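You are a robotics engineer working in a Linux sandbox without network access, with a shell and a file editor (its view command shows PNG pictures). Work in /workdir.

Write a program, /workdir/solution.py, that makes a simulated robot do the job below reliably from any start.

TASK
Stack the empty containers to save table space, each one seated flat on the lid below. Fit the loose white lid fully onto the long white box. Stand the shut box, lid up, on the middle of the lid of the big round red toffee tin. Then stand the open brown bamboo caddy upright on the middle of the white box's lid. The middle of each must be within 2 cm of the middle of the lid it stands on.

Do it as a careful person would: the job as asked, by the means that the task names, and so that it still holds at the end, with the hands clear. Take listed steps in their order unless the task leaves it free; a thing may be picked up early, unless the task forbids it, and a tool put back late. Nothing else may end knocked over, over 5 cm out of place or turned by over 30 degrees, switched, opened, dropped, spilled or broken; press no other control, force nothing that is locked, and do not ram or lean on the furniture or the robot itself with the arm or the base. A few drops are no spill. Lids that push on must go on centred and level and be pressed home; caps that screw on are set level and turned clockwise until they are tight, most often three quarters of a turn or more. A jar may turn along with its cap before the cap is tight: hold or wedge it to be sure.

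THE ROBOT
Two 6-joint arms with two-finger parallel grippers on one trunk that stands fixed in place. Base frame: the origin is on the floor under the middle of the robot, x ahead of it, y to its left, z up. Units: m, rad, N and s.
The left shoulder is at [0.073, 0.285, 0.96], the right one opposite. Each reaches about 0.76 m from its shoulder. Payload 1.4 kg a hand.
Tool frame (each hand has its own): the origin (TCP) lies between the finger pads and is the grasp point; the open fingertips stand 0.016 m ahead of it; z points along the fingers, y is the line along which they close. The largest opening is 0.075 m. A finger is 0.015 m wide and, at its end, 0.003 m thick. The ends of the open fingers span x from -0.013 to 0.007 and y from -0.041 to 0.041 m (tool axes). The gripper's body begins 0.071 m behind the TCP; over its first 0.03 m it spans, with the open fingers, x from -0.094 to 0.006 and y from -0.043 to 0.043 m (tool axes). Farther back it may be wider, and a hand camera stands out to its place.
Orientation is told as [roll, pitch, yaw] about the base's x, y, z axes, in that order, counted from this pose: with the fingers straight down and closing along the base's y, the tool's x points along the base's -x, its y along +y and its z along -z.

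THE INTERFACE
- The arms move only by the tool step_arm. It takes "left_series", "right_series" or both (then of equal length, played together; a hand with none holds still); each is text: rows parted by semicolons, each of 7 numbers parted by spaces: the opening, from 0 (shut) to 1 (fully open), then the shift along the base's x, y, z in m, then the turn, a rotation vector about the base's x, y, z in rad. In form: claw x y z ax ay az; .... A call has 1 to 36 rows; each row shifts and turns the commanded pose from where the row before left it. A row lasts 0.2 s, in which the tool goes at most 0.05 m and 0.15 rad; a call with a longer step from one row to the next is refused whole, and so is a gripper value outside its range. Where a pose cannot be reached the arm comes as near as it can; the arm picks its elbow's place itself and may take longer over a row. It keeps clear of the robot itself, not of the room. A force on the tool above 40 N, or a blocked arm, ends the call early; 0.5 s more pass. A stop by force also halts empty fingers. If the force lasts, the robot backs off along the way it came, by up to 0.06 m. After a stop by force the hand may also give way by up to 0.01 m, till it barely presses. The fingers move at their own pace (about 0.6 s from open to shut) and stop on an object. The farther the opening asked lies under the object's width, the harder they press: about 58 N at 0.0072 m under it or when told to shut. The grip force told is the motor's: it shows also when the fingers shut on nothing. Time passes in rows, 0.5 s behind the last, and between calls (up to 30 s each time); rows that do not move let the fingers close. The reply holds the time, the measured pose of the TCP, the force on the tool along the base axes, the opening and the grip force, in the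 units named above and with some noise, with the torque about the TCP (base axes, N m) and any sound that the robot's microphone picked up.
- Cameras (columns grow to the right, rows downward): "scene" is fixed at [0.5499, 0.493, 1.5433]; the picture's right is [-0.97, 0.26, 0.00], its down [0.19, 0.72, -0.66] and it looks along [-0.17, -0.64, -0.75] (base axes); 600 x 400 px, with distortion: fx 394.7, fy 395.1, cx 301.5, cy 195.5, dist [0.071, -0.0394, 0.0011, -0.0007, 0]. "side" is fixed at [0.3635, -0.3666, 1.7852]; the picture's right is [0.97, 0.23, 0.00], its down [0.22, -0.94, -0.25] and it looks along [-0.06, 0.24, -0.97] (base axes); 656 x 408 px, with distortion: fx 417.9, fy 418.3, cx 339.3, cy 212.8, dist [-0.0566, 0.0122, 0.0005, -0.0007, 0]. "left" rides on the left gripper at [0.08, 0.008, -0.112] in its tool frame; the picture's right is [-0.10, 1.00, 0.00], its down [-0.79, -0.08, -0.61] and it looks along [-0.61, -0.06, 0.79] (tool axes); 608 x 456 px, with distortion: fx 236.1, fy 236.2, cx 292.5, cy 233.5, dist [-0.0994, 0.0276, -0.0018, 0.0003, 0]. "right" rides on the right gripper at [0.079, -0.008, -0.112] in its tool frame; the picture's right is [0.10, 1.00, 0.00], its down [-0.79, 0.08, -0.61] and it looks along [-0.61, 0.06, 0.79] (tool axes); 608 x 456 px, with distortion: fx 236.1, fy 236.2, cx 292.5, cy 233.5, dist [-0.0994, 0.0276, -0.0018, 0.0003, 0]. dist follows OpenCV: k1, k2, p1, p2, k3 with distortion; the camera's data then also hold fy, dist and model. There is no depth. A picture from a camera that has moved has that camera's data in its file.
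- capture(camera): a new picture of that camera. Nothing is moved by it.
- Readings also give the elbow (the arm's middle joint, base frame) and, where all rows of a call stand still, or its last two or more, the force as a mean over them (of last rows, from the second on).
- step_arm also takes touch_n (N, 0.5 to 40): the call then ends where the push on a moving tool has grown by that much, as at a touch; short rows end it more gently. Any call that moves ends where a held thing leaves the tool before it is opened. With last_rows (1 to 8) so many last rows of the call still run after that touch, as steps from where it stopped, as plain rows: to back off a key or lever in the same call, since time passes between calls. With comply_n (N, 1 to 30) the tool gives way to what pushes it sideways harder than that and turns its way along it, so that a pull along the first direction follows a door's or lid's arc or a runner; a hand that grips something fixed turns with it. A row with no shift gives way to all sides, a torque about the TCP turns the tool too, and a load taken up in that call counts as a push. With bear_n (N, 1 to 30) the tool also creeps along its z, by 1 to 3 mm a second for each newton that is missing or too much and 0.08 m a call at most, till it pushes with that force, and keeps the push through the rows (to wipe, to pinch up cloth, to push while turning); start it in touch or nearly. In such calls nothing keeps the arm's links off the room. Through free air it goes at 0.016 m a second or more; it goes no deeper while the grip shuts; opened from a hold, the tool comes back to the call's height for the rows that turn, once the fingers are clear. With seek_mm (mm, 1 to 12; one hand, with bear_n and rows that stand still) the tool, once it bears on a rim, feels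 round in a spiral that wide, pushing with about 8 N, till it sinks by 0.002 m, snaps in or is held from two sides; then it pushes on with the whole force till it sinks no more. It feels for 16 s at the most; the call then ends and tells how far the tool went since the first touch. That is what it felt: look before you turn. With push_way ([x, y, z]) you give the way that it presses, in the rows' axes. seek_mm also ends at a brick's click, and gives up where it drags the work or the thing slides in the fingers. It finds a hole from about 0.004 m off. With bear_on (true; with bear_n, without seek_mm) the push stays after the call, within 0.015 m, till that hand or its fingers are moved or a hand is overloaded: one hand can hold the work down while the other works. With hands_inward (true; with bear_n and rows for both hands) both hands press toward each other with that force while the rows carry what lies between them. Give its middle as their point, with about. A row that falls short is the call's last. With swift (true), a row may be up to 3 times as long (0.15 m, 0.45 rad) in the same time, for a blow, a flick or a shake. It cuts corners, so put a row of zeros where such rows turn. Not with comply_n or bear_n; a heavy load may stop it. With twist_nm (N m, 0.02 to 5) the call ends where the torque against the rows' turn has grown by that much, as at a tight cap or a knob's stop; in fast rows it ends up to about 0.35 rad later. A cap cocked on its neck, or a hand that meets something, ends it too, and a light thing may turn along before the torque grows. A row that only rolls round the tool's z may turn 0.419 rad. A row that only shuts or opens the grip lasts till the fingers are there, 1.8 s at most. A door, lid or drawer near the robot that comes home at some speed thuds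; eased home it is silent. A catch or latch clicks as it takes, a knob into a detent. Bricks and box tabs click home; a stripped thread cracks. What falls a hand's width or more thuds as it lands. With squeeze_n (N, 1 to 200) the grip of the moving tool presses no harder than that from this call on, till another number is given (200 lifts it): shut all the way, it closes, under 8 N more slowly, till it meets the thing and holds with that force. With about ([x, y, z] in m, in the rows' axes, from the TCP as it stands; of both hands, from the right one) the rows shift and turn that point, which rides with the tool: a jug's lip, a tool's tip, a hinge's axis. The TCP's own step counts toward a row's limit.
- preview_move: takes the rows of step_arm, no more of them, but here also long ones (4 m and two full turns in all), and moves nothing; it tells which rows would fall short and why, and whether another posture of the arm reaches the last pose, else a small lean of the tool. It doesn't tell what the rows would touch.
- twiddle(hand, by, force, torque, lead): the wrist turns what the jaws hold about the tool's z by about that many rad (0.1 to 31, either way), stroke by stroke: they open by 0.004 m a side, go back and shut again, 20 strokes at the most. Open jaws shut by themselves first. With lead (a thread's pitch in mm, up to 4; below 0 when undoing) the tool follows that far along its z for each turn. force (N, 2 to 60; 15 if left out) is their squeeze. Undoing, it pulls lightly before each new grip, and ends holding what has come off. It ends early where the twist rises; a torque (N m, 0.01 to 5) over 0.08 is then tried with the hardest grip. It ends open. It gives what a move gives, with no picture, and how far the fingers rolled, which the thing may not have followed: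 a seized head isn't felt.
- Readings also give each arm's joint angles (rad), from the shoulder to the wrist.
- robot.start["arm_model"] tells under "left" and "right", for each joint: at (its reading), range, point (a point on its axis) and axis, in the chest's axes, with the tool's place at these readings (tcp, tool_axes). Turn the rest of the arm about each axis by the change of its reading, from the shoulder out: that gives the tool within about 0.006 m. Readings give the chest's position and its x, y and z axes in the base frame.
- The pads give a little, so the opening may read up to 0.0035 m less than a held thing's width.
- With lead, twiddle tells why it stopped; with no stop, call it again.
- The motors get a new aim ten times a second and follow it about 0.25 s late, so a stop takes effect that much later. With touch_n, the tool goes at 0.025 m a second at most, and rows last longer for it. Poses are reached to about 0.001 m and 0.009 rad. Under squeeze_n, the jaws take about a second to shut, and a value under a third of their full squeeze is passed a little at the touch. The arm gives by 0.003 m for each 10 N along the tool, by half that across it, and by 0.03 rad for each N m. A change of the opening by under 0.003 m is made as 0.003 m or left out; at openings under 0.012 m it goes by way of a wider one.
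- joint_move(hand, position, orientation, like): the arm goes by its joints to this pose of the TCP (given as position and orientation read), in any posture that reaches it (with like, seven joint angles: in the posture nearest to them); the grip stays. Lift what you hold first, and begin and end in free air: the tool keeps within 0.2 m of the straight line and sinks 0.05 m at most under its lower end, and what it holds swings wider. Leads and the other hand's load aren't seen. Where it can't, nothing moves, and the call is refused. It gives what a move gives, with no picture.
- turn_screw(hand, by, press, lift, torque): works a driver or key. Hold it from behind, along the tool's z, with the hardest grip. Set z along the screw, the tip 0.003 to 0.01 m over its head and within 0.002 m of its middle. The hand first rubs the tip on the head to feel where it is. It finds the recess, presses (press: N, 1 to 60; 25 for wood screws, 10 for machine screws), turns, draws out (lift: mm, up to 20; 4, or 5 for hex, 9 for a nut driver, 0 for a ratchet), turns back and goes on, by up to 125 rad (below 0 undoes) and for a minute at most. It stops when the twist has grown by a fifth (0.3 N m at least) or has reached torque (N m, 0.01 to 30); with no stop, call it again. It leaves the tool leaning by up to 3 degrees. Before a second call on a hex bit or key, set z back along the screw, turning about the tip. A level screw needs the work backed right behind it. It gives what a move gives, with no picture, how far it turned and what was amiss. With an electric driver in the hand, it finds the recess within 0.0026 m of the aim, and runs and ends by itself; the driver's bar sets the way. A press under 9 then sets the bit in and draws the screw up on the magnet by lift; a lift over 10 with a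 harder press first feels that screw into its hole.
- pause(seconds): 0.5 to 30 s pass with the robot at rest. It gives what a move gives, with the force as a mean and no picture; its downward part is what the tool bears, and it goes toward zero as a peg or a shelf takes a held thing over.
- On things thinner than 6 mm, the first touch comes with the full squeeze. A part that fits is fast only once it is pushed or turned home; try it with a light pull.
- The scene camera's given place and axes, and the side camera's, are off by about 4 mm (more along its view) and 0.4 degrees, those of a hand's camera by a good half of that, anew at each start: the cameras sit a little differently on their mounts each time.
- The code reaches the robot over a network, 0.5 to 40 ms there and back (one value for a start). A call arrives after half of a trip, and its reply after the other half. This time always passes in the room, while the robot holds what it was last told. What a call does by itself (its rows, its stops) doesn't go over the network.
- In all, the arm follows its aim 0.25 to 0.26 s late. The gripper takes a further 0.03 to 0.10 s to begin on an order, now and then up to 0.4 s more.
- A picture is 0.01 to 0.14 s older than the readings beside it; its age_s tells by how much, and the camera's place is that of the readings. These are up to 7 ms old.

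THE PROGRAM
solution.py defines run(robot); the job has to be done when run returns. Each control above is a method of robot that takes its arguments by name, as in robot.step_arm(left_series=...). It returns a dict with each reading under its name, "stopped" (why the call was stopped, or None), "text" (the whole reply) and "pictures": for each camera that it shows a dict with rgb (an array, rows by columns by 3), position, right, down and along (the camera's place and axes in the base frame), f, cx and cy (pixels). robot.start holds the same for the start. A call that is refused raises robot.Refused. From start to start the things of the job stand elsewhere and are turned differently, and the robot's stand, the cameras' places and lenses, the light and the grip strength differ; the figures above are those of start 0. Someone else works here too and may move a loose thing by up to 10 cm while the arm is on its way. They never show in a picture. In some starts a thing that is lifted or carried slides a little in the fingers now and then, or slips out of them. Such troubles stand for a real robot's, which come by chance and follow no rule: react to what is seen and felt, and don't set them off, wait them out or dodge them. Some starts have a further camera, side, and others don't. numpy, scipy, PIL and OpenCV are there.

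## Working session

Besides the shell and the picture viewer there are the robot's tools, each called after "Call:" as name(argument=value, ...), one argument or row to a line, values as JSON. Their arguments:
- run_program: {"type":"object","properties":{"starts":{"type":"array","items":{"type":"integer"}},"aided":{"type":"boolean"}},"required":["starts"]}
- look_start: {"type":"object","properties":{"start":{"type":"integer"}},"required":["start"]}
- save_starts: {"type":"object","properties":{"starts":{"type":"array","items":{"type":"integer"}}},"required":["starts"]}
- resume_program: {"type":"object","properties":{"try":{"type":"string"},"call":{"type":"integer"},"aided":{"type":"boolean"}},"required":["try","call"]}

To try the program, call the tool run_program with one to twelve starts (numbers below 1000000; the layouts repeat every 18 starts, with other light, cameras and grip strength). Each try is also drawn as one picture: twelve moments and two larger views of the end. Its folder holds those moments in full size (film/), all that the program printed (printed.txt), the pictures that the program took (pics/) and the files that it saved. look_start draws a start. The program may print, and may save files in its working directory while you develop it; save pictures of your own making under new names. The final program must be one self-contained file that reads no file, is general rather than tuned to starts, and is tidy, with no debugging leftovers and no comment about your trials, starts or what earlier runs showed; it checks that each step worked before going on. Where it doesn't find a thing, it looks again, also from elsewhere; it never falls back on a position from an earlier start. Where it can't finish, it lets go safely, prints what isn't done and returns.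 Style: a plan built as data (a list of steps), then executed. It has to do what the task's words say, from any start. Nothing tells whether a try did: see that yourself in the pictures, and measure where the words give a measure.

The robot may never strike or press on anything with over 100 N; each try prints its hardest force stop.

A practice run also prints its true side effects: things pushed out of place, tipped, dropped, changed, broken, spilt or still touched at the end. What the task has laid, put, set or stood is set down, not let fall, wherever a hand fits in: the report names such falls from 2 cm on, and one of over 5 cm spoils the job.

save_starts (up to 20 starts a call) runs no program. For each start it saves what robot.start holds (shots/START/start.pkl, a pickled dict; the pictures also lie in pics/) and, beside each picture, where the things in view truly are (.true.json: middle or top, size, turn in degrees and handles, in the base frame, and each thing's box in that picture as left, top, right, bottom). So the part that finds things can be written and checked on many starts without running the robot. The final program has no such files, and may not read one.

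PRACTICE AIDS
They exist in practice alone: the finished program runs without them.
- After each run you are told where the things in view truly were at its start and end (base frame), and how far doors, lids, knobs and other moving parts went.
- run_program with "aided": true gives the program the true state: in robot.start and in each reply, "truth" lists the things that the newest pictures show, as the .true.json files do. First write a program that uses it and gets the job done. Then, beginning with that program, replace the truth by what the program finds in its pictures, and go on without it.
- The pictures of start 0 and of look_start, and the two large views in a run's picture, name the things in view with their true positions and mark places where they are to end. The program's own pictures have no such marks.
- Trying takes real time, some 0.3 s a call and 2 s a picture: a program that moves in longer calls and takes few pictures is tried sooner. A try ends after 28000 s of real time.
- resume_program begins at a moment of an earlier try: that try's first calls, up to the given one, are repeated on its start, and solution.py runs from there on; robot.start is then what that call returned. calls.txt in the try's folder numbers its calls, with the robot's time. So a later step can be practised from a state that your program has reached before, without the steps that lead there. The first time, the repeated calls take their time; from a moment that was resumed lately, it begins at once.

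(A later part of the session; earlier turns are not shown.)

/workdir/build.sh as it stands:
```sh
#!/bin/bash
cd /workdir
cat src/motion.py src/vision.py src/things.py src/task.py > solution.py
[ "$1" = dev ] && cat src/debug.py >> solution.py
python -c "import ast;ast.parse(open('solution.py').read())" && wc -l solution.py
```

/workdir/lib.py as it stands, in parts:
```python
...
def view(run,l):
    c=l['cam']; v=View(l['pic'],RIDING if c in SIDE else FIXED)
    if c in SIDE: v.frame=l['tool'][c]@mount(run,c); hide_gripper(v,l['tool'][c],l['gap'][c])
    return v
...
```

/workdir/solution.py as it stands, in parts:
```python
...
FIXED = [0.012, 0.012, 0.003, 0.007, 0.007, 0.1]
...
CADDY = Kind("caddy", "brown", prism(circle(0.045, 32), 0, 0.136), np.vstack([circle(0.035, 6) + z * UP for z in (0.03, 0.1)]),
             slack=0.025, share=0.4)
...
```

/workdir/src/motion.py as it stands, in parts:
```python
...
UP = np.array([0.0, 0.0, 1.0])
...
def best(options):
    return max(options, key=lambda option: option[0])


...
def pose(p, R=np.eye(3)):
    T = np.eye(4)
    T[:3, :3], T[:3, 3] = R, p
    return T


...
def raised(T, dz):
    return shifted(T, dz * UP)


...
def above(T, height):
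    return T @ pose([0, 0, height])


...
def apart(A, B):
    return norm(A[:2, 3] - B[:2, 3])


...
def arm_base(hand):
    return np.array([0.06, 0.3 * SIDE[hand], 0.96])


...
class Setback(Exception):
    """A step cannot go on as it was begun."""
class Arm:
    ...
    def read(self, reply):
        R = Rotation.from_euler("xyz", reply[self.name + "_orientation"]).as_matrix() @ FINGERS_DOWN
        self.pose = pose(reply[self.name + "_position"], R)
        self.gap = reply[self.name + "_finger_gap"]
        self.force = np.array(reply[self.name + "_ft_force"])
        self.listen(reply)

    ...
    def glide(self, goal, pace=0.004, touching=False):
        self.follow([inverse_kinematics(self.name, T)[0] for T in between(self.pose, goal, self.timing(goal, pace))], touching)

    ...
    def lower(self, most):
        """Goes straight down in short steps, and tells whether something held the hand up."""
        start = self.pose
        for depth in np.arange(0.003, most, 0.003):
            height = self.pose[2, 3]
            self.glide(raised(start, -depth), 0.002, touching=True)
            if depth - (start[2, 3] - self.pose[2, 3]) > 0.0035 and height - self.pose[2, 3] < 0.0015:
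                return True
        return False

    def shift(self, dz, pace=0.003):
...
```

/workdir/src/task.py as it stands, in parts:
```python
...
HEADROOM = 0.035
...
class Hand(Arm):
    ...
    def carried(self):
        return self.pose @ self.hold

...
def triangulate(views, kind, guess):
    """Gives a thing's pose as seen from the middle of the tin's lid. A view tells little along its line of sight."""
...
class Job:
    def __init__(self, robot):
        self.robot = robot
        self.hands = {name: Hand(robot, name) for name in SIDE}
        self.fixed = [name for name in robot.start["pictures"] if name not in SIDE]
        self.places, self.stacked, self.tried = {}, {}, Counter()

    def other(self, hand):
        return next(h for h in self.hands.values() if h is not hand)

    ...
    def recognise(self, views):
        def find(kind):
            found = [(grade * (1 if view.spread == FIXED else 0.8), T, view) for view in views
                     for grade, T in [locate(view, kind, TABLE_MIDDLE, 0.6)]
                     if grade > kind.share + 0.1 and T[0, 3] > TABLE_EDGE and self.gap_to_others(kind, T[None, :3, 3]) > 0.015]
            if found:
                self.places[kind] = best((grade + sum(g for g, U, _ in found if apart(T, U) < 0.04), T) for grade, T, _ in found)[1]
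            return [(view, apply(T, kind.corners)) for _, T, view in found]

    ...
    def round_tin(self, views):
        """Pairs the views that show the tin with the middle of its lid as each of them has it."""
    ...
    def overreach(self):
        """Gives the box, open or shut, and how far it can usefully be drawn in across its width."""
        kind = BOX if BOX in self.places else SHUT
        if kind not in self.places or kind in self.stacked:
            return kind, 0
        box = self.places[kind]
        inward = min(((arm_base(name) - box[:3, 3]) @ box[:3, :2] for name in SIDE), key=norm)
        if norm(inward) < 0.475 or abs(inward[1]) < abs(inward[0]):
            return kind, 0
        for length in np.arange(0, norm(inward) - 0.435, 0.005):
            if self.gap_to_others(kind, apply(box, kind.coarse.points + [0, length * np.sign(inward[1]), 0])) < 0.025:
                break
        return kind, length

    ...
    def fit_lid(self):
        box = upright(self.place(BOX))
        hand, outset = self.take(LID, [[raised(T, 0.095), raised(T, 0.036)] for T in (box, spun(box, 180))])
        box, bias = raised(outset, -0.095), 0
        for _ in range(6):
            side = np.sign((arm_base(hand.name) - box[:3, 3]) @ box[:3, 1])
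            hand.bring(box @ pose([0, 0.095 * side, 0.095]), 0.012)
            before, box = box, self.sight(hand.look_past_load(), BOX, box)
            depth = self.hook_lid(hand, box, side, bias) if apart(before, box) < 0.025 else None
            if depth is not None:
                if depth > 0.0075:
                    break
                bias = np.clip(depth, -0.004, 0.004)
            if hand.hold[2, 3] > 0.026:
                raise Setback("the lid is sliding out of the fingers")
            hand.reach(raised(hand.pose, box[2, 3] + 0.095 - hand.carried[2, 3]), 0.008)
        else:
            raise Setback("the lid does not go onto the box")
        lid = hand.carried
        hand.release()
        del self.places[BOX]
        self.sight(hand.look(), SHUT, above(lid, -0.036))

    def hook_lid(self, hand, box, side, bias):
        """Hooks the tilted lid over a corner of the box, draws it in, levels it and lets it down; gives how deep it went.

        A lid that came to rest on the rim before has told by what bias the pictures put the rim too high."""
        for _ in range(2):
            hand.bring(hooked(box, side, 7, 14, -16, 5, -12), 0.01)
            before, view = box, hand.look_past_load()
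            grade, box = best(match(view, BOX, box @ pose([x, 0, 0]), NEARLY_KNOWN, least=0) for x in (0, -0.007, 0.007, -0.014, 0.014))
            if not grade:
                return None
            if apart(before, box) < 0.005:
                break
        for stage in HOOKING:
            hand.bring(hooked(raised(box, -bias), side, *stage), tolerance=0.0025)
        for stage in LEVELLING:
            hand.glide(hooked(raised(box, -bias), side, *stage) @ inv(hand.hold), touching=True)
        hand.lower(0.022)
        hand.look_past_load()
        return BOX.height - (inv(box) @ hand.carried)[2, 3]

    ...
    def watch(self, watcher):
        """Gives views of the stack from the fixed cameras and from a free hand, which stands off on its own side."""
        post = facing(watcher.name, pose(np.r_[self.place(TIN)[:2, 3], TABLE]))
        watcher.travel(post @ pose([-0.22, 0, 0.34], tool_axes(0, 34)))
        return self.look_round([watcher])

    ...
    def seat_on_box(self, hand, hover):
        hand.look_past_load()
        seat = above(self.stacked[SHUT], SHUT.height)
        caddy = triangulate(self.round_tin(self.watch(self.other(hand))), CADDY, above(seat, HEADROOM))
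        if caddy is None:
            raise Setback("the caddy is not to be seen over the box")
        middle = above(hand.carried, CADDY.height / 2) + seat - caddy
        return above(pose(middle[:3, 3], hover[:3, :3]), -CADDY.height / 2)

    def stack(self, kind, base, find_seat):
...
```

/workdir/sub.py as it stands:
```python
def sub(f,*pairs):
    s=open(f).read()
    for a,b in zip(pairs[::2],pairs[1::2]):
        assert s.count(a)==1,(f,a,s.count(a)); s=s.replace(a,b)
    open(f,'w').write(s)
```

View /workdir/view/a.png

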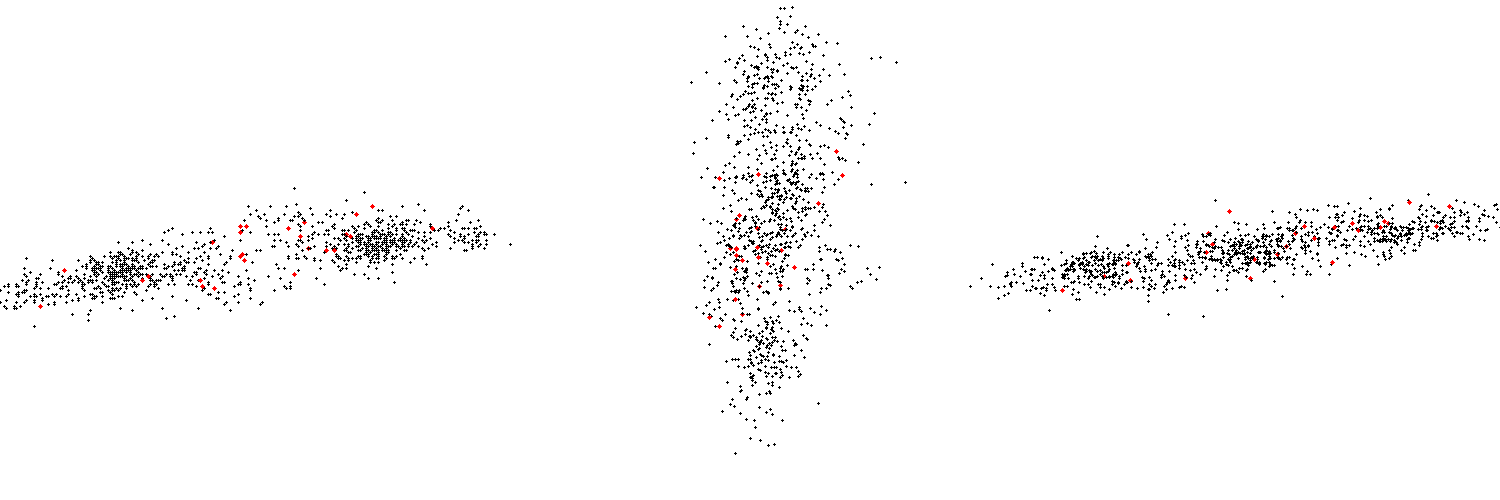

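```bash
cd /workdir && cat > e1.py <<'EOF'
from sub import sub
sub('src/motion.py',
'''        """Goes straight down in short steps, and tells whether something held the hand up."""
        start = self.pose
        for depth in np.arange(0.003, most, 0.003):
            height = self.pose[2, 3]
            self.glide(raised(start, -depth), 0.002, touching=True)
            if depth - (start[2, 3] - self.pose[2, 3]) > 0.0035 and height - self.pose[2, 3] < 0.0015:
                return True
        return False
''','''        """Goes straight down in short steps, and tells whether something held the hand up. A jerk is no touch."""
        goal = self.pose
        for _ in range(round(most / 0.003)):
            height, goal = self.pose[2, 3], raised(goal, -0.003)
            self.glide(goal, 0.002, touching=True)
            sunk, short = height - self.pose[2, 3], self.pose[2, 3] - goal[2, 3]
            if not -0.002 < sunk < 0.0075:
                goal, self.strain = raised(goal, short), np.zeros(6)
            elif sunk < 0.0015 and short > 0.0035:
                return True
        return False
''')
sub('src/task.py',
'''(grade * (1 if view.spread == FIXED else 0.8), T, view)''','''(grade * (1 if view.spread == FIXED else 0.55), T, view)''',
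'''            if found:
                self.places[kind] = best((grade + sum(g for g, U, _ in found if apart(T, U) < 0.04), T) for grade, T, _ in found)[1]
''','''            if found:
                self.places[kind] = best((grade + (sum(apart(T, U) < 0.05 for _, U, _ in found) > 1), T) for grade, T, _ in found)[1]
''',
'''        caddy = triangulate(self.round_tin(self.watch(self.other(hand))), CADDY, above(seat, HEADROOM))
''','''        guess = pose(seat[:3, 3] + HEADROOM * UP, hand.carried[:3, :3] @ hover[:3, :3].T)
        caddy = triangulate(self.round_tin(self.watch(self.other(hand))), CADDY, guess)
''',
'''        middle = above(hand.carried, CADDY.height / 2) + seat - caddy
        return above(pose(middle[:3, 3], hover[:3, :3]), -CADDY.height / 2)
''','''        return pose((hand.carried + seat - caddy)[:3, 3], hover[:3, :3])
''',
'''        self.places, self.stacked, self.tried = {}, {}, Counter()
''','''        self.places, self.stacked, self.tried = {}, {}, Counter()
        self.too_far = 0.475
''',
'''        if norm(inward) < 0.475 or abs(inward[1]) < abs(inward[0]):''','''        if norm(inward) < self.too_far or abs(inward[1]) < abs(inward[0]):''',
'''np.arange(0, norm(inward) - 0.435, 0.005)''','''np.arange(0, norm(inward) - self.too_far + 0.04, 0.005)''',
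'''        box, bias = raised(outset, -0.095), 0
        for _ in range(6):''','''        box, bias = raised(outset, -0.095), 0
        for _ in range(3):''',
'''        else:
            raise Setback("the lid does not go onto the box")''','''        else:
            self.too_far = np.clip(apart(box, pose(arm_base(hand.name))) - 0.02, 0.37, self.too_far)
            raise Setback("the lid does not go onto the box, which may need more room")''',
'''hand.lower(0.022)''','''hand.lower(0.024)''')
EOF
python e1.py && ./build.sh dev && python -c "import ast;ast.parse(open('solution.py').read())"; cat data.py | head -30
```

```text
1086 solution.py
import pickle,cv2,numpy as np,functools
from mont import mont
@functools.lru_cache(4)
def log(run): return pickle.load(open(f'runs/{run}/log.pkl','rb'))
def get(run,tag,cam,k=0):
    L=[l for l in log(run) if l['tag']==tag and l['cam']==cam]
    return L[k] if len(L)>k else None
def label(im,t):
    im=np.ascontiguousarray(im); cv2.putText(im,t,(3,14),0,0.5,(0,255,255),1); return im
LID,BOX,TIN,CAD='long white box lid','long white box','toffee tin lid','bamboo caddy'
import json,glob
def shot(s):
    d=pickle.load(open(f'shots/{s}/start.pkl','rb')); th={}
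    for f in glob.glob(f'shots/{s}/pics/*.true.json'):
        for t in json.load(open(f))['things']: th.setdefault(t['name'],t)
    return d,th
def proj(p,P):
    R=np.array([p['right'],p['down'],p['along']]); K=np.array([[p['f'],0,p['cx']],[0,p.get('fy',p['f']),p['cy']],[0,0,1]])
    return cv2.projectPoints((np.array(P,float).reshape(-1,3)-p['position'])@R.T,np.zeros(3),np.zeros(3),K,np.array(p.get('dist',np.zeros(5))))[0][:,0]
```

Call:
run_program(
  starts=[20,34,35,36,37,38,39,40,41,42],
  aided=true,
)

```text
start 20: the program ran to its end; ended at 224 s after 180 calls; force stops 0; side effects: none; picture: runs/027_start20/film.png
truly, at the start (base frame, m): long white box middle [0.447, -0.397, 0.776], turned -90.0 degrees; toffee tin lid middle [0.55, -0.05, 0.82], turned -90.0 degrees; bamboo caddy middle [0.406, 0.175, 0.818], turned 65.0 degrees; long white box lid middle [0.37, -0.23, 0.759], turned -90.0 degrees; toffee tin middle [0.55, -0.05, 0.788], turned -90.0 degrees
truly, at the end (base frame, m): long white box middle [0.547, -0.045, 0.855], turned 30.0 degrees; toffee tin lid middle [0.55, -0.05, 0.82], turned -90.0 degrees; bamboo caddy middle [0.547, -0.046, 0.951], turned 36.0 degrees; long white box lid middle [0.547, -0.045, 0.874], turned 30.0 degrees; postal scale tare button middle [0.594, -0.485, 0.769], slid to -0.0 (shut 0.0, open 0.002); toffee tin middle [0.55, -0.05, 0.788], turned -90.0 degrees
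truly, parts that move: postal scale tare button slides from 0 (shut) to 2 (open) mm: -0 at the start, -0 to -0 on the way, -0 at the end; small chain bell clapper turns from -26 (shut) to 26 (open) degrees: 0 at the start, 0 to 0 on the way, 0 at the end; tiny chain bell turns from 0 (shut) to 360 (open) degrees: 0 at the start, 0 to 0 on the way, 0 at the end; small chain bell turns from 0 (shut) to 360 (open) degrees: -0.2 at the start, -0.2 to -0.2 on the way, -0.2 at the end; tiny string bell turns from 0 (shut) to 360 (open) degrees: 0.1 at the start, 0.1 to 0.1 on the way, 0.1 at the end; mini cow bell clip jaw turns from 0 (shut) to 32 (open) degrees: -0 at the start, -0 to -0 on the way, -0 at the end; medium chain bell clapper turns from -25 (shut) to 25 (open) degrees: 0 at the start, 0 to 0 on the way, 0 at the end; mini cow bell clip turns from -55 (shut) to 55 (open) degrees: -0.6 at the start, -0.6 to -0.6 on the way, -0.6 at the end
done

start 34: the program ran to its end; ended at 345 s after 262 calls; force stops 0; side effects: caddy tipped; picture: runs/027_start34/film.png
truly, at the start (base frame, m): long white box middle [0.49, -0.283, 0.776], turned -90.0 degrees; toffee tin lid middle [0.55, 0.05, 0.82], turned -90.0 degrees; bamboo caddy middle [0.488, 0.331, 0.818], turned 13.0 degrees; long white box lid middle [0.37, -0.13, 0.759], turned -90.0 degrees; toffee tin middle [0.55, 0.05, 0.788], turned -90.0 degrees; postal scale tare button middle [0.594, -0.385, 0.769], slid to -0.0 (shut 0.0, open 0.002); pen middle [0.615, -0.475, 0.755], turned -30.0 degrees
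truly, at the end (base frame, m): long white box middle [0.548, 0.049, 0.855], turned -144.0 degrees; toffee tin lid middle [0.55, 0.048, 0.82], turned -90.0 degrees; bamboo caddy middle [0.647, 0.252, 0.795], turned -140.0 degrees; long white box lid middle [0.548, 0.049, 0.874], turned -144.0 degrees; postal scale tare button middle [0.594, -0.385, 0.769], slid to -0.0 (shut 0.0, open 0.002); toffee tin middle [0.55, 0.048, 0.788], turned -90.0 degrees; pen middle [0.615, -0.475, 0.755], turned -30.0 degrees
truly, parts that move: postal scale tare button slides from 0 (shut) to 2 (open) mm: -0 at the start, -0 to -0 on the way, -0 at the end; small chain bell clapper turns from -26 (shut) to 26 (open) degrees: 0 at the start, 0 to 0 on the way, 0 at the end; tiny chain bell turns from 0 (shut) to 360 (open) degrees: 0 at the start, 0 to 0 on the way, 0 at the end; small chain bell turns from 0 (shut) to 360 (open) degrees: -0.2 at the start, -0.2 to -0.2 on the way, -0.2 at the end; medium chain bell clapper turns from -25 (shut) to 25 (open) degrees: 0 at the start, 0 to 0 on the way, 0 at the end; medium chain bell turns from 0 (shut) to 360 (open) degrees: -1.3 at the start, -1.3 to -1.3 on the way, -1.3 at the end; tiny string bell turns from 0 (shut) to 360 (open) degrees: 0.1 at the start, -17.2 to 0.1 on the way, -17.2 at the end; mini cow bell clip jaw turns from 0 (shut) to 32 (open) degrees: -0 at the start, -0 to -0 on the way, -0 at the end
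stand the caddy on the box: stopped in row 10 (left hand): the held thing left the tool; the commanded pose is now the measured one
stand the caddy on the box: the caddy is not to be found
stand the caddy on the box: the caddy is not to be found
stand the caddy on the box: the caddy is not to be found
stand the caddy on the box: the caddy is not to be found
not done: stand the caddy on the box

start 35: the program ran to its end; ended at 278 s after 226 calls; force stops 0; side effects: none; picture: runs/027_start35/film.png
truly, at the start (base frame, m): long white box middle [0.526, -0.383, 0.776], turned -90.0 degrees; toffee tin lid middle [0.55, -0.05, 0.82], turned -90.0 degrees; bamboo caddy middle [0.544, 0.176, 0.818], turned 156.0 degrees; long white box lid middle [0.37, -0.23, 0.759], turned -90.0 degrees; toffee tin middle [0.55, -0.05, 0.788], turned -90.0 degrees; postal scale tare button middle [0.594, -0.485, 0.769], slid to -0.0 (shut 0.0, open 0.002)
truly, at the end (base frame, m): long white box middle [0.552, -0.047, 0.855], turned 30.0 degrees; toffee tin lid middle [0.55, -0.05, 0.82], turned -90.0 degrees; bamboo caddy middle [0.55, -0.053, 0.951], turned 125.0 degrees; long white box lid middle [0.552, -0.047, 0.874], turned 30.0 degrees; postal scale tare button middle [0.594, -0.485, 0.769], slid to -0.0 (shut 0.0, open 0.002); toffee tin middle [0.55, -0.05, 0.788], turned -90.0 degrees
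truly, parts that move: postal scale tare button slides from 0 (shut) to 2 (open) mm: -0 at the start, -0 to -0 on the way, -0 at the end; small chain bell clapper turns from -26 (shut) to 26 (open) degrees: 0 at the start, 0 to 0 on the way, 0 at the end; small chain bell turns from 0 (shut) to 360 (open) degrees: -0.2 at the start, -0.2 to -0.2 on the way, -0.2 at the end; tiny chain bell turns from 0 (shut) to 360 (open) degrees: 0 at the start, 0 to 0 on the way, 0 at the end; medium chain bell clapper turns from -25 (shut) to 25 (open) degrees: 0 at the start, 0 to 0 on the way, 0 at the end; medium chain bell turns from 0 (shut) to 360 (open) degrees: -1.3 at the start, -1.3 to -1.3 on the way, -1.3 at the end; large chain bell turns from 0 (shut) to 360 (open) degrees: 0.3 at the start, 0.3 to 0.3 on the way, 0.3 at the end; tiny string bell turns from 0 (shut) to 360 (open) degrees: 0.1 at the start, 0.1 to 0.1 on the way, 0.1 at the end
done

start 36: the program ran to its end; ended at 208 s after 170 calls; force stops 0; side effects: none; picture: runs/027_start36/film.png
truly, at the start (base frame, m): long white box middle [0.456, -0.383, 0.776], turned -90.0 degrees; toffee tin lid middle [0.5, -0.05, 0.82], turned -90.0 degrees; bamboo caddy middle [0.456, 0.225, 0.818], turned 141.0 degrees; long white box lid middle [0.32, -0.23, 0.759], turned -90.0 degrees; toffee tin middle [0.5, -0.05, 0.788], turned -90.0 degrees; postal scale tare button middle [0.544, -0.485, 0.769], slid to -0.0 (shut 0.0, open 0.002); postal scale middle [0.63, -0.43, 0.759], turned -90.0 degrees; pen middle [0.565, -0.575, 0.755], turned -30.0 degrees
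truly, at the end (base frame, m): long white box middle [0.501, -0.053, 0.855], turned 31.0 degrees; toffee tin lid middle [0.5, -0.05, 0.82], turned -90.0 degrees; bamboo caddy middle [0.5, -0.053, 0.951], turned 125.0 degrees; long white box lid middle [0.501, -0.053, 0.874], turned 31.0 degrees; postal scale tare button middle [0.544, -0.485, 0.769], slid to -0.0 (shut 0.0, open 0.002); toffee tin middle [0.5, -0.05, 0.788], turned -90.0 degrees; brass turtle middle [0.633, 0.361, 0.757], turned -50.0 degrees; postal scale middle [0.63, -0.43, 0.759], turned -90.0 degrees
truly, parts that move: postal scale tare button slides from 0 (shut) to 2 (open) mm: -0 at the start, -0 to -0 on the way, -0 at the end; small chain bell clapper turns from -26 (shut) to 26 (open) degrees: 0 at the start, 0 to 0 on the way, 0 at the end; small chain bell turns from 0 (shut) to 360 (open) degrees: -0.2 at the start, -0.2 to -0.2 on the way, -0.2 at the end; tiny chain bell turns from 0 (shut) to 360 (open) degrees: 0 at the start, 0 to 0 on the way, 0 at the end; medium chain bell clapper turns from -25 (shut) to 25 (open) degrees: 0 at the start, 0 to 0 on the way, 0 at the end; medium chain bell turns from 0 (shut) to 360 (open) degrees: -1.3 at the start, -1.3 to -1.3 on the way, -1.3 at the end; large chain bell turns from 0 (shut) to 360 (open) degrees: 0.3 at the start, 0.3 to 0.3 on the way, 0.3 at the end; tiny string bell turns from 0 (shut) to 360 (open) degrees: 0.1 at the start, 0.1 to 0.1 on the way, 0.1 at the end
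done

start 37: the program ran to its end; ended at 217 s after 175 calls; force stops 0; side effects: none; picture: runs/027_start37/film.png
truly, at the start (base frame, m): long white box middle [0.503, -0.249, 0.776], turned -90.0 degrees; toffee tin lid middle [0.55, 0.0, 0.82], turned -90.0 degrees; bamboo caddy middle [0.512, 0.248, 0.818], turned 90.0 degrees; long white box lid middle [0.37, -0.18, 0.759], turned -90.0 degrees; toffee tin middle [0.55, 0.0, 0.788], turned -90.0 degrees; postal scale tare button middle [0.594, -0.435, 0.769], slid to -0.0 (shut 0.0, open 0.002); postal scale middle [0.68, -0.38, 0.759], turned -90.0 degrees
truly, at the end (base frame, m): long white box middle [0.558, -0.002, 0.855], turned -150.0 degrees; toffee tin lid middle [0.55, 0.0, 0.82], turned -90.0 degrees; bamboo caddy middle [0.549, 0.005, 0.951], turned 67.0 degrees; long white box lid middle [0.558, -0.002, 0.874], turned -150.0 degrees; postal scale tare button middle [0.594, -0.435, 0.769], slid to -0.0 (shut 0.0, open 0.002)
truly, parts that move: postal scale tare button slides from 0 (shut) to 2 (open) mm: -0 at the start, -0 to -0 on the way, -0 at the end; small chain bell clapper turns from -26 (shut) to 26 (open) degrees: 0 at the start, 0 to 0 on the way, 0 at the end; small chain bell turns from 0 (shut) to 360 (open) degrees: -0.2 at the start, -0.2 to -0.2 on the way, -0.2 at the end; tiny chain bell turns from 0 (shut) to 360 (open) degrees: 0 at the start, 0 to 0 on the way, 0 at the end; medium chain bell clapper turns from -25 (shut) to 25 (open) degrees: 0 at the start, 0 to 0 on the way, 0 at the end; medium chain bell turns from 0 (shut) to 360 (open) degrees: -1.3 at the start, -1.3 to -1.3 on the way, -1.3 at the end; large chain bell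 turns from 0 (shut) to 360 (open) degrees: 0.3 at the start, 0.3 to 0.3 on the way, 0.3 at the end; tiny string bell turns from 0 (shut) to 360 (open) degrees: 0.1 at the start, 0.1 to 0.1 on the way, 0.1 at the end
done

start 38: the program ran to its end; ended at 190 s after 148 calls; force stops 0; side effects: none; picture: runs/027_start38/film.png
truly, at the start (base frame, m): long white box middle [0.447, -0.397, 0.776], turned -90.0 degrees; toffee tin lid middle [0.55, -0.05, 0.82], turned -90.0 degrees; bamboo caddy middle [0.406, 0.175, 0.818], turned 65.0 degrees; long white box lid middle [0.37, -0.23, 0.759], turned -90.0 degrees; toffee tin middle [0.55, -0.05, 0.788], turned -90.0 degrees
truly, at the end (base frame, m): long white box middle [0.549, -0.047, 0.855], turned 29.0 degrees; toffee tin lid middle [0.55, -0.05, 0.82], turned -90.0 degrees; bamboo caddy middle [0.546, -0.05, 0.951], turned 53.0 degrees; long white box lid middle [0.549, -0.047, 0.874], turned 29.0 degrees; postal scale tare button middle [0.594, -0.485, 0.769], slid to -0.0 (shut 0.0, open 0.002); toffee tin middle [0.55, -0.05, 0.788], turned -90.0 degrees
truly, parts that move: postal scale tare button slides from 0 (shut) to 2 (open) mm: -0 at the start, -0 to -0 on the way, -0 at the end; tiny chain bell turns from 0 (shut) to 360 (open) degrees: 0 at the start, 0 to 0 on the way, 0 at the end; small chain bell turns from 0 (shut) to 360 (open) degrees: -0.2 at the start, -0.2 to -0.2 on the way, -0.2 at the end; tiny string bell turns from 0 (shut) to 360 (open) degrees: 0.1 at the start, 0.1 to 0.1 on the way, 0.1 at the end; medium chain bell turns from 0 (shut) to 360 (open) degrees: -1.3 at the start, -1.3 to -1.3 on the way, -1.3 at the end; large chain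 bell turns from 0 (shut) to 360 (open) degrees: 0.3 at the start, 0.3 to 0.3 on the way, 0.3 at the end; small string bell turns from 0 (shut) to 360 (open) degrees: -3 at the start, -3 to -3 on the way, -3 at the end; medium chain bell clapper turns from -25 (shut) to 25 (open) degrees: 0 at the start, 0 to 0 on the way, 0 at the end
done

start 39: the program ran to its end; ended at 191 s after 143 calls; force stops 0; side effects: none; picture: runs/027_start39/film.png
truly, at the start (base frame, m): long white box middle [0.481, -0.217, 0.776], turned -90.0 degrees; toffee tin lid middle [0.55, 0.05, 0.82], turned -90.0 degrees; bamboo caddy middle [0.423, 0.258, 0.818], turned 166.0 degrees; long white box lid middle [0.37, -0.13, 0.759], turned -90.0 degrees; toffee tin middle [0.55, 0.05, 0.788], turned -90.0 degrees; postal scale tare button middle [0.594, -0.385, 0.769], slid to -0.0 (shut 0.0, open 0.002); pen middle [0.615, -0.475, 0.755], turned -30.0 degrees
truly, at the end (base frame, m): long white box middle [0.555, 0.048, 0.855], turned -143.0 degrees; toffee tin lid middle [0.55, 0.05, 0.82], turned -90.0 degrees; bamboo caddy middle [0.559, 0.049, 0.951], turned 180.0 degrees; long white box lid middle [0.555, 0.048, 0.874], turned -143.0 degrees; postal scale tare button middle [0.594, -0.385, 0.769], slid to -0.0 (shut 0.0, open 0.002); toffee tin middle [0.55, 0.05, 0.788], turned -90.0 degrees; pen middle [0.615, -0.475, 0.755], turned -30.0 degrees
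truly, parts that move: postal scale tare button slides from 0 (shut) to 2 (open) mm: -0 at the start, -0 to -0 on the way, -0 at the end; small chain bell clapper turns from -26 (shut) to 26 (open) degrees: 0 at the start, 0 to 0 on the way, 0 at the end; tiny chain bell turns from 0 (shut) to 360 (open) degrees: 0 at the start, 0 to 0 on the way, 0 at the end; small chain bell turns from 0 (shut) to 360 (open) degrees: -0.2 at the start, -0.2 to -0.2 on the way, -0.2 at the end; medium chain bell clapper turns from -25 (shut) to 25 (open) degrees: 0 at the start, 0 to 0 on the way, 0 at the end; medium chain bell turns from 0 (shut) to 360 (open) degrees: -1.3 at the start, -1.3 to -1.3 on the way, -1.3 at the end; tiny string bell turns from 0 (shut) to 360 (open) degrees: 0.1 at the start, 0.1 to 0.1 on the way, 0.1 at the end; mini cow bell clip jaw turns from 0 (shut) to 32 (open) degrees: -0 at the start, -0 to -0 on the way, -0 at the end
done

start 40: the program ran to its end; ended at 259 s after 191 calls; force stops 0; side effects: none; picture: runs/027_start40/film.png
truly, at the start (base frame, m): long white box middle [0.57, -0.34, 0.776], turned -90.0 degrees; toffee tin lid middle [0.6, -0.05, 0.82], turned -90.0 degrees; bamboo caddy middle [0.396, 0.131, 0.818], turned -172.0 degrees; long white box lid middle [0.42, -0.23, 0.759], turned -90.0 degrees; toffee tin middle [0.6, -0.05, 0.788], turned -90.0 degrees
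truly, at the end (base frame, m): long white box middle [0.605, -0.048, 0.855], turned 27.0 degrees; toffee tin lid middle [0.6, -0.05, 0.82], turned -90.0 degrees; bamboo caddy middle [0.609, -0.053, 0.951], turned 159.0 degrees; long white box lid middle [0.605, -0.048, 0.874], turned 27.0 degrees
truly, parts that move: postal scale tare button slides from 0 (shut) to 2 (open) mm: -0 at the start, -0 to -0 on the way, -0 at the end; small chain bell turns from 0 (shut) to 360 (open) degrees: -0.2 at the start, -0.2 to -0.2 on the way, -0.2 at the end; medium chain bell turns from 0 (shut) to 360 (open) degrees: -1.3 at the start, -1.3 to -1.3 on the way, -1.3 at the end; tiny chain bell turns from 0 (shut) to 360 (open) degrees: 0 at the start, 0 to 0 on the way, 0 at the end; large chain bell turns from 0 (shut) to 360 (open) degrees: 0.3 at the start, 0.3 to 0.3 on the way, 0.3 at the end; small chain bell clapper turns from -26 (shut) to 26 (open) degrees: 0 at the start, 0 to 0 on the way, 0 at the end; medium chain bell clapper turns from -25 (shut) to 25 (open) degrees: 0 at the start, 0 to 0 on the way, 0 at the end; tiny string bell turns from 0 (shut) to 360 (open) degrees: 0.1 at the start, 0.1 to 0.1 on the way, 0.1 at the end
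done

start 41: the program ran to its end; ended at 213 s after 172 calls; force stops 0; side effects: none; picture: runs/027_start41/film.png
truly, at the start (base frame, m): long white box middle [0.494, -0.354, 0.776], turned -90.0 degrees; toffee tin lid middle [0.55, 0.0, 0.82], turned -90.0 degrees; bamboo caddy middle [0.531, 0.211, 0.818], turned -15.0 degrees; long white box lid middle [0.37, -0.18, 0.759], turned -90.0 degrees; toffee tin middle [0.55, 0.0, 0.788], turned -90.0 degrees; postal scale tare button middle [0.594, -0.435, 0.769], slid to -0.0 (shut 0.0, open 0.002)
truly, at the end (base frame, m): long white box middle [0.553, 0.001, 0.855], turned 35.0 degrees; toffee tin lid middle [0.55, 0.0, 0.82], turned -90.0 degrees; bamboo caddy middle [0.552, -0.002, 0.951], turned -33.0 degrees; long white box lid middle [0.553, 0.001, 0.874], turned 35.0 degrees; postal scale tare button middle [0.594, -0.435, 0.769], slid to -0.0 (shut 0.0, open 0.002)
truly, parts that move: postal scale tare button slides from 0 (shut) to 2 (open) mm: -0 at the start, -0 to -0 on the way, -0 at the end; small chain bell clapper turns from -26 (shut) to 26 (open) degrees: 0 at the start, 0 to 0 on the way, 0 at the end; small chain bell turns from 0 (shut) to 360 (open) degrees: -0.2 at the start, -0.2 to -0.2 on the way, -0.2 at the end; tiny chain bell turns from 0 (shut) to 360 (open) degrees: 0 at the start, 0 to 0 on the way, 0 at the end; medium chain bell clapper turns from -25 (shut) to 25 (open) degrees: 0 at the start, 0 to 0 on the way, 0 at the end; tiny string bell turns from 0 (shut) to 360 (open) degrees: 0.1 at the start, 0.1 to 0.1 on the way, 0.1 at the end; mini cow bell clip jaw turns from 0 (shut) to 32 (open) degrees: -0 at the start, -0 to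 -0 on the way, -0 at the end; medium chain bell turns from 0 (shut) to 360 (open) degrees: -1.3 at the start, -1.3 to -1.3 on the way, -1.3 at the end
done

start 42: the program ran to its end; ended at 198 s after 159 calls; force stops 0; side effects: none; picture: runs/027_start42/film.png
truly, at the start (base frame, m): long white box middle [0.42, -0.246, 0.776], turned -90.0 degrees; toffee tin lid middle [0.5, 0.05, 0.82], turned -90.0 degrees; bamboo caddy middle [0.449, 0.288, 0.818], turned -97.0 degrees; long white box lid middle [0.32, -0.13, 0.759], turned -90.0 degrees; toffee tin middle [0.5, 0.05, 0.788], turned -90.0 degrees; postal scale tare button middle [0.544, -0.385, 0.769], slid to -0.0 (shut 0.0, open 0.002); postal scale middle [0.63, -0.33, 0.759], turned -90.0 degrees; pen middle [0.565, -0.475, 0.755], turned -30.0 degrees
truly, at the end (base frame, m): long white box middle [0.504, 0.051, 0.855], turned -143.0 degrees; toffee tin lid middle [0.5, 0.05, 0.82], turned -90.0 degrees; bamboo caddy middle [0.504, 0.046, 0.951], turned -114.0 degrees; long white box lid middle [0.504, 0.051, 0.874], turned -143.0 degrees; postal scale tare button middle [0.544, -0.385, 0.769], slid to -0.0 (shut 0.0, open 0.002); toffee tin middle [0.5, 0.05, 0.788], turned -90.0 degrees; pen middle [0.565, -0.475, 0.755], turned -30.0 degrees; postal scale middle [0.63, -0.33, 0.759], turned -90.0 degrees
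truly, parts that move: postal scale tare button slides from 0 (shut) to 2 (open) mm: -0 at the start, -0 to -0 on the way, -0 at the end; small chain bell clapper turns from -26 (shut) to 26 (open) degrees: 0 at the start, 0 to 0 on the way, 0 at the end; tiny chain bell turns from 0 (shut) to 360 (open) degrees: 0 at the start, 0 to 0 on the way, 0 at the end; small chain bell turns from 0 (shut) to 360 (open) degrees: -0.2 at the start, -0.2 to -0.2 on the way, -0.2 at the end; medium chain bell clapper turns from -25 (shut) to 25 (open) degrees: 0 at the start, 0 to 0 on the way, 0 at the end; medium chain bell turns from 0 (shut) to 360 (open) degrees: -1.3 at the start, -1.3 to -1.3 on the way, -1.3 at the end; tiny string bell turns from 0 (shut) to 360 (open) degrees: 0.1 at the start, 0.1 to 0.1 on the way, 0.1 at the end; mini cow bell clip jaw turns from 0 (shut) to 32 (open) degrees: -0 at the start, -0 to -0 on the way, -0 at the end
done
```

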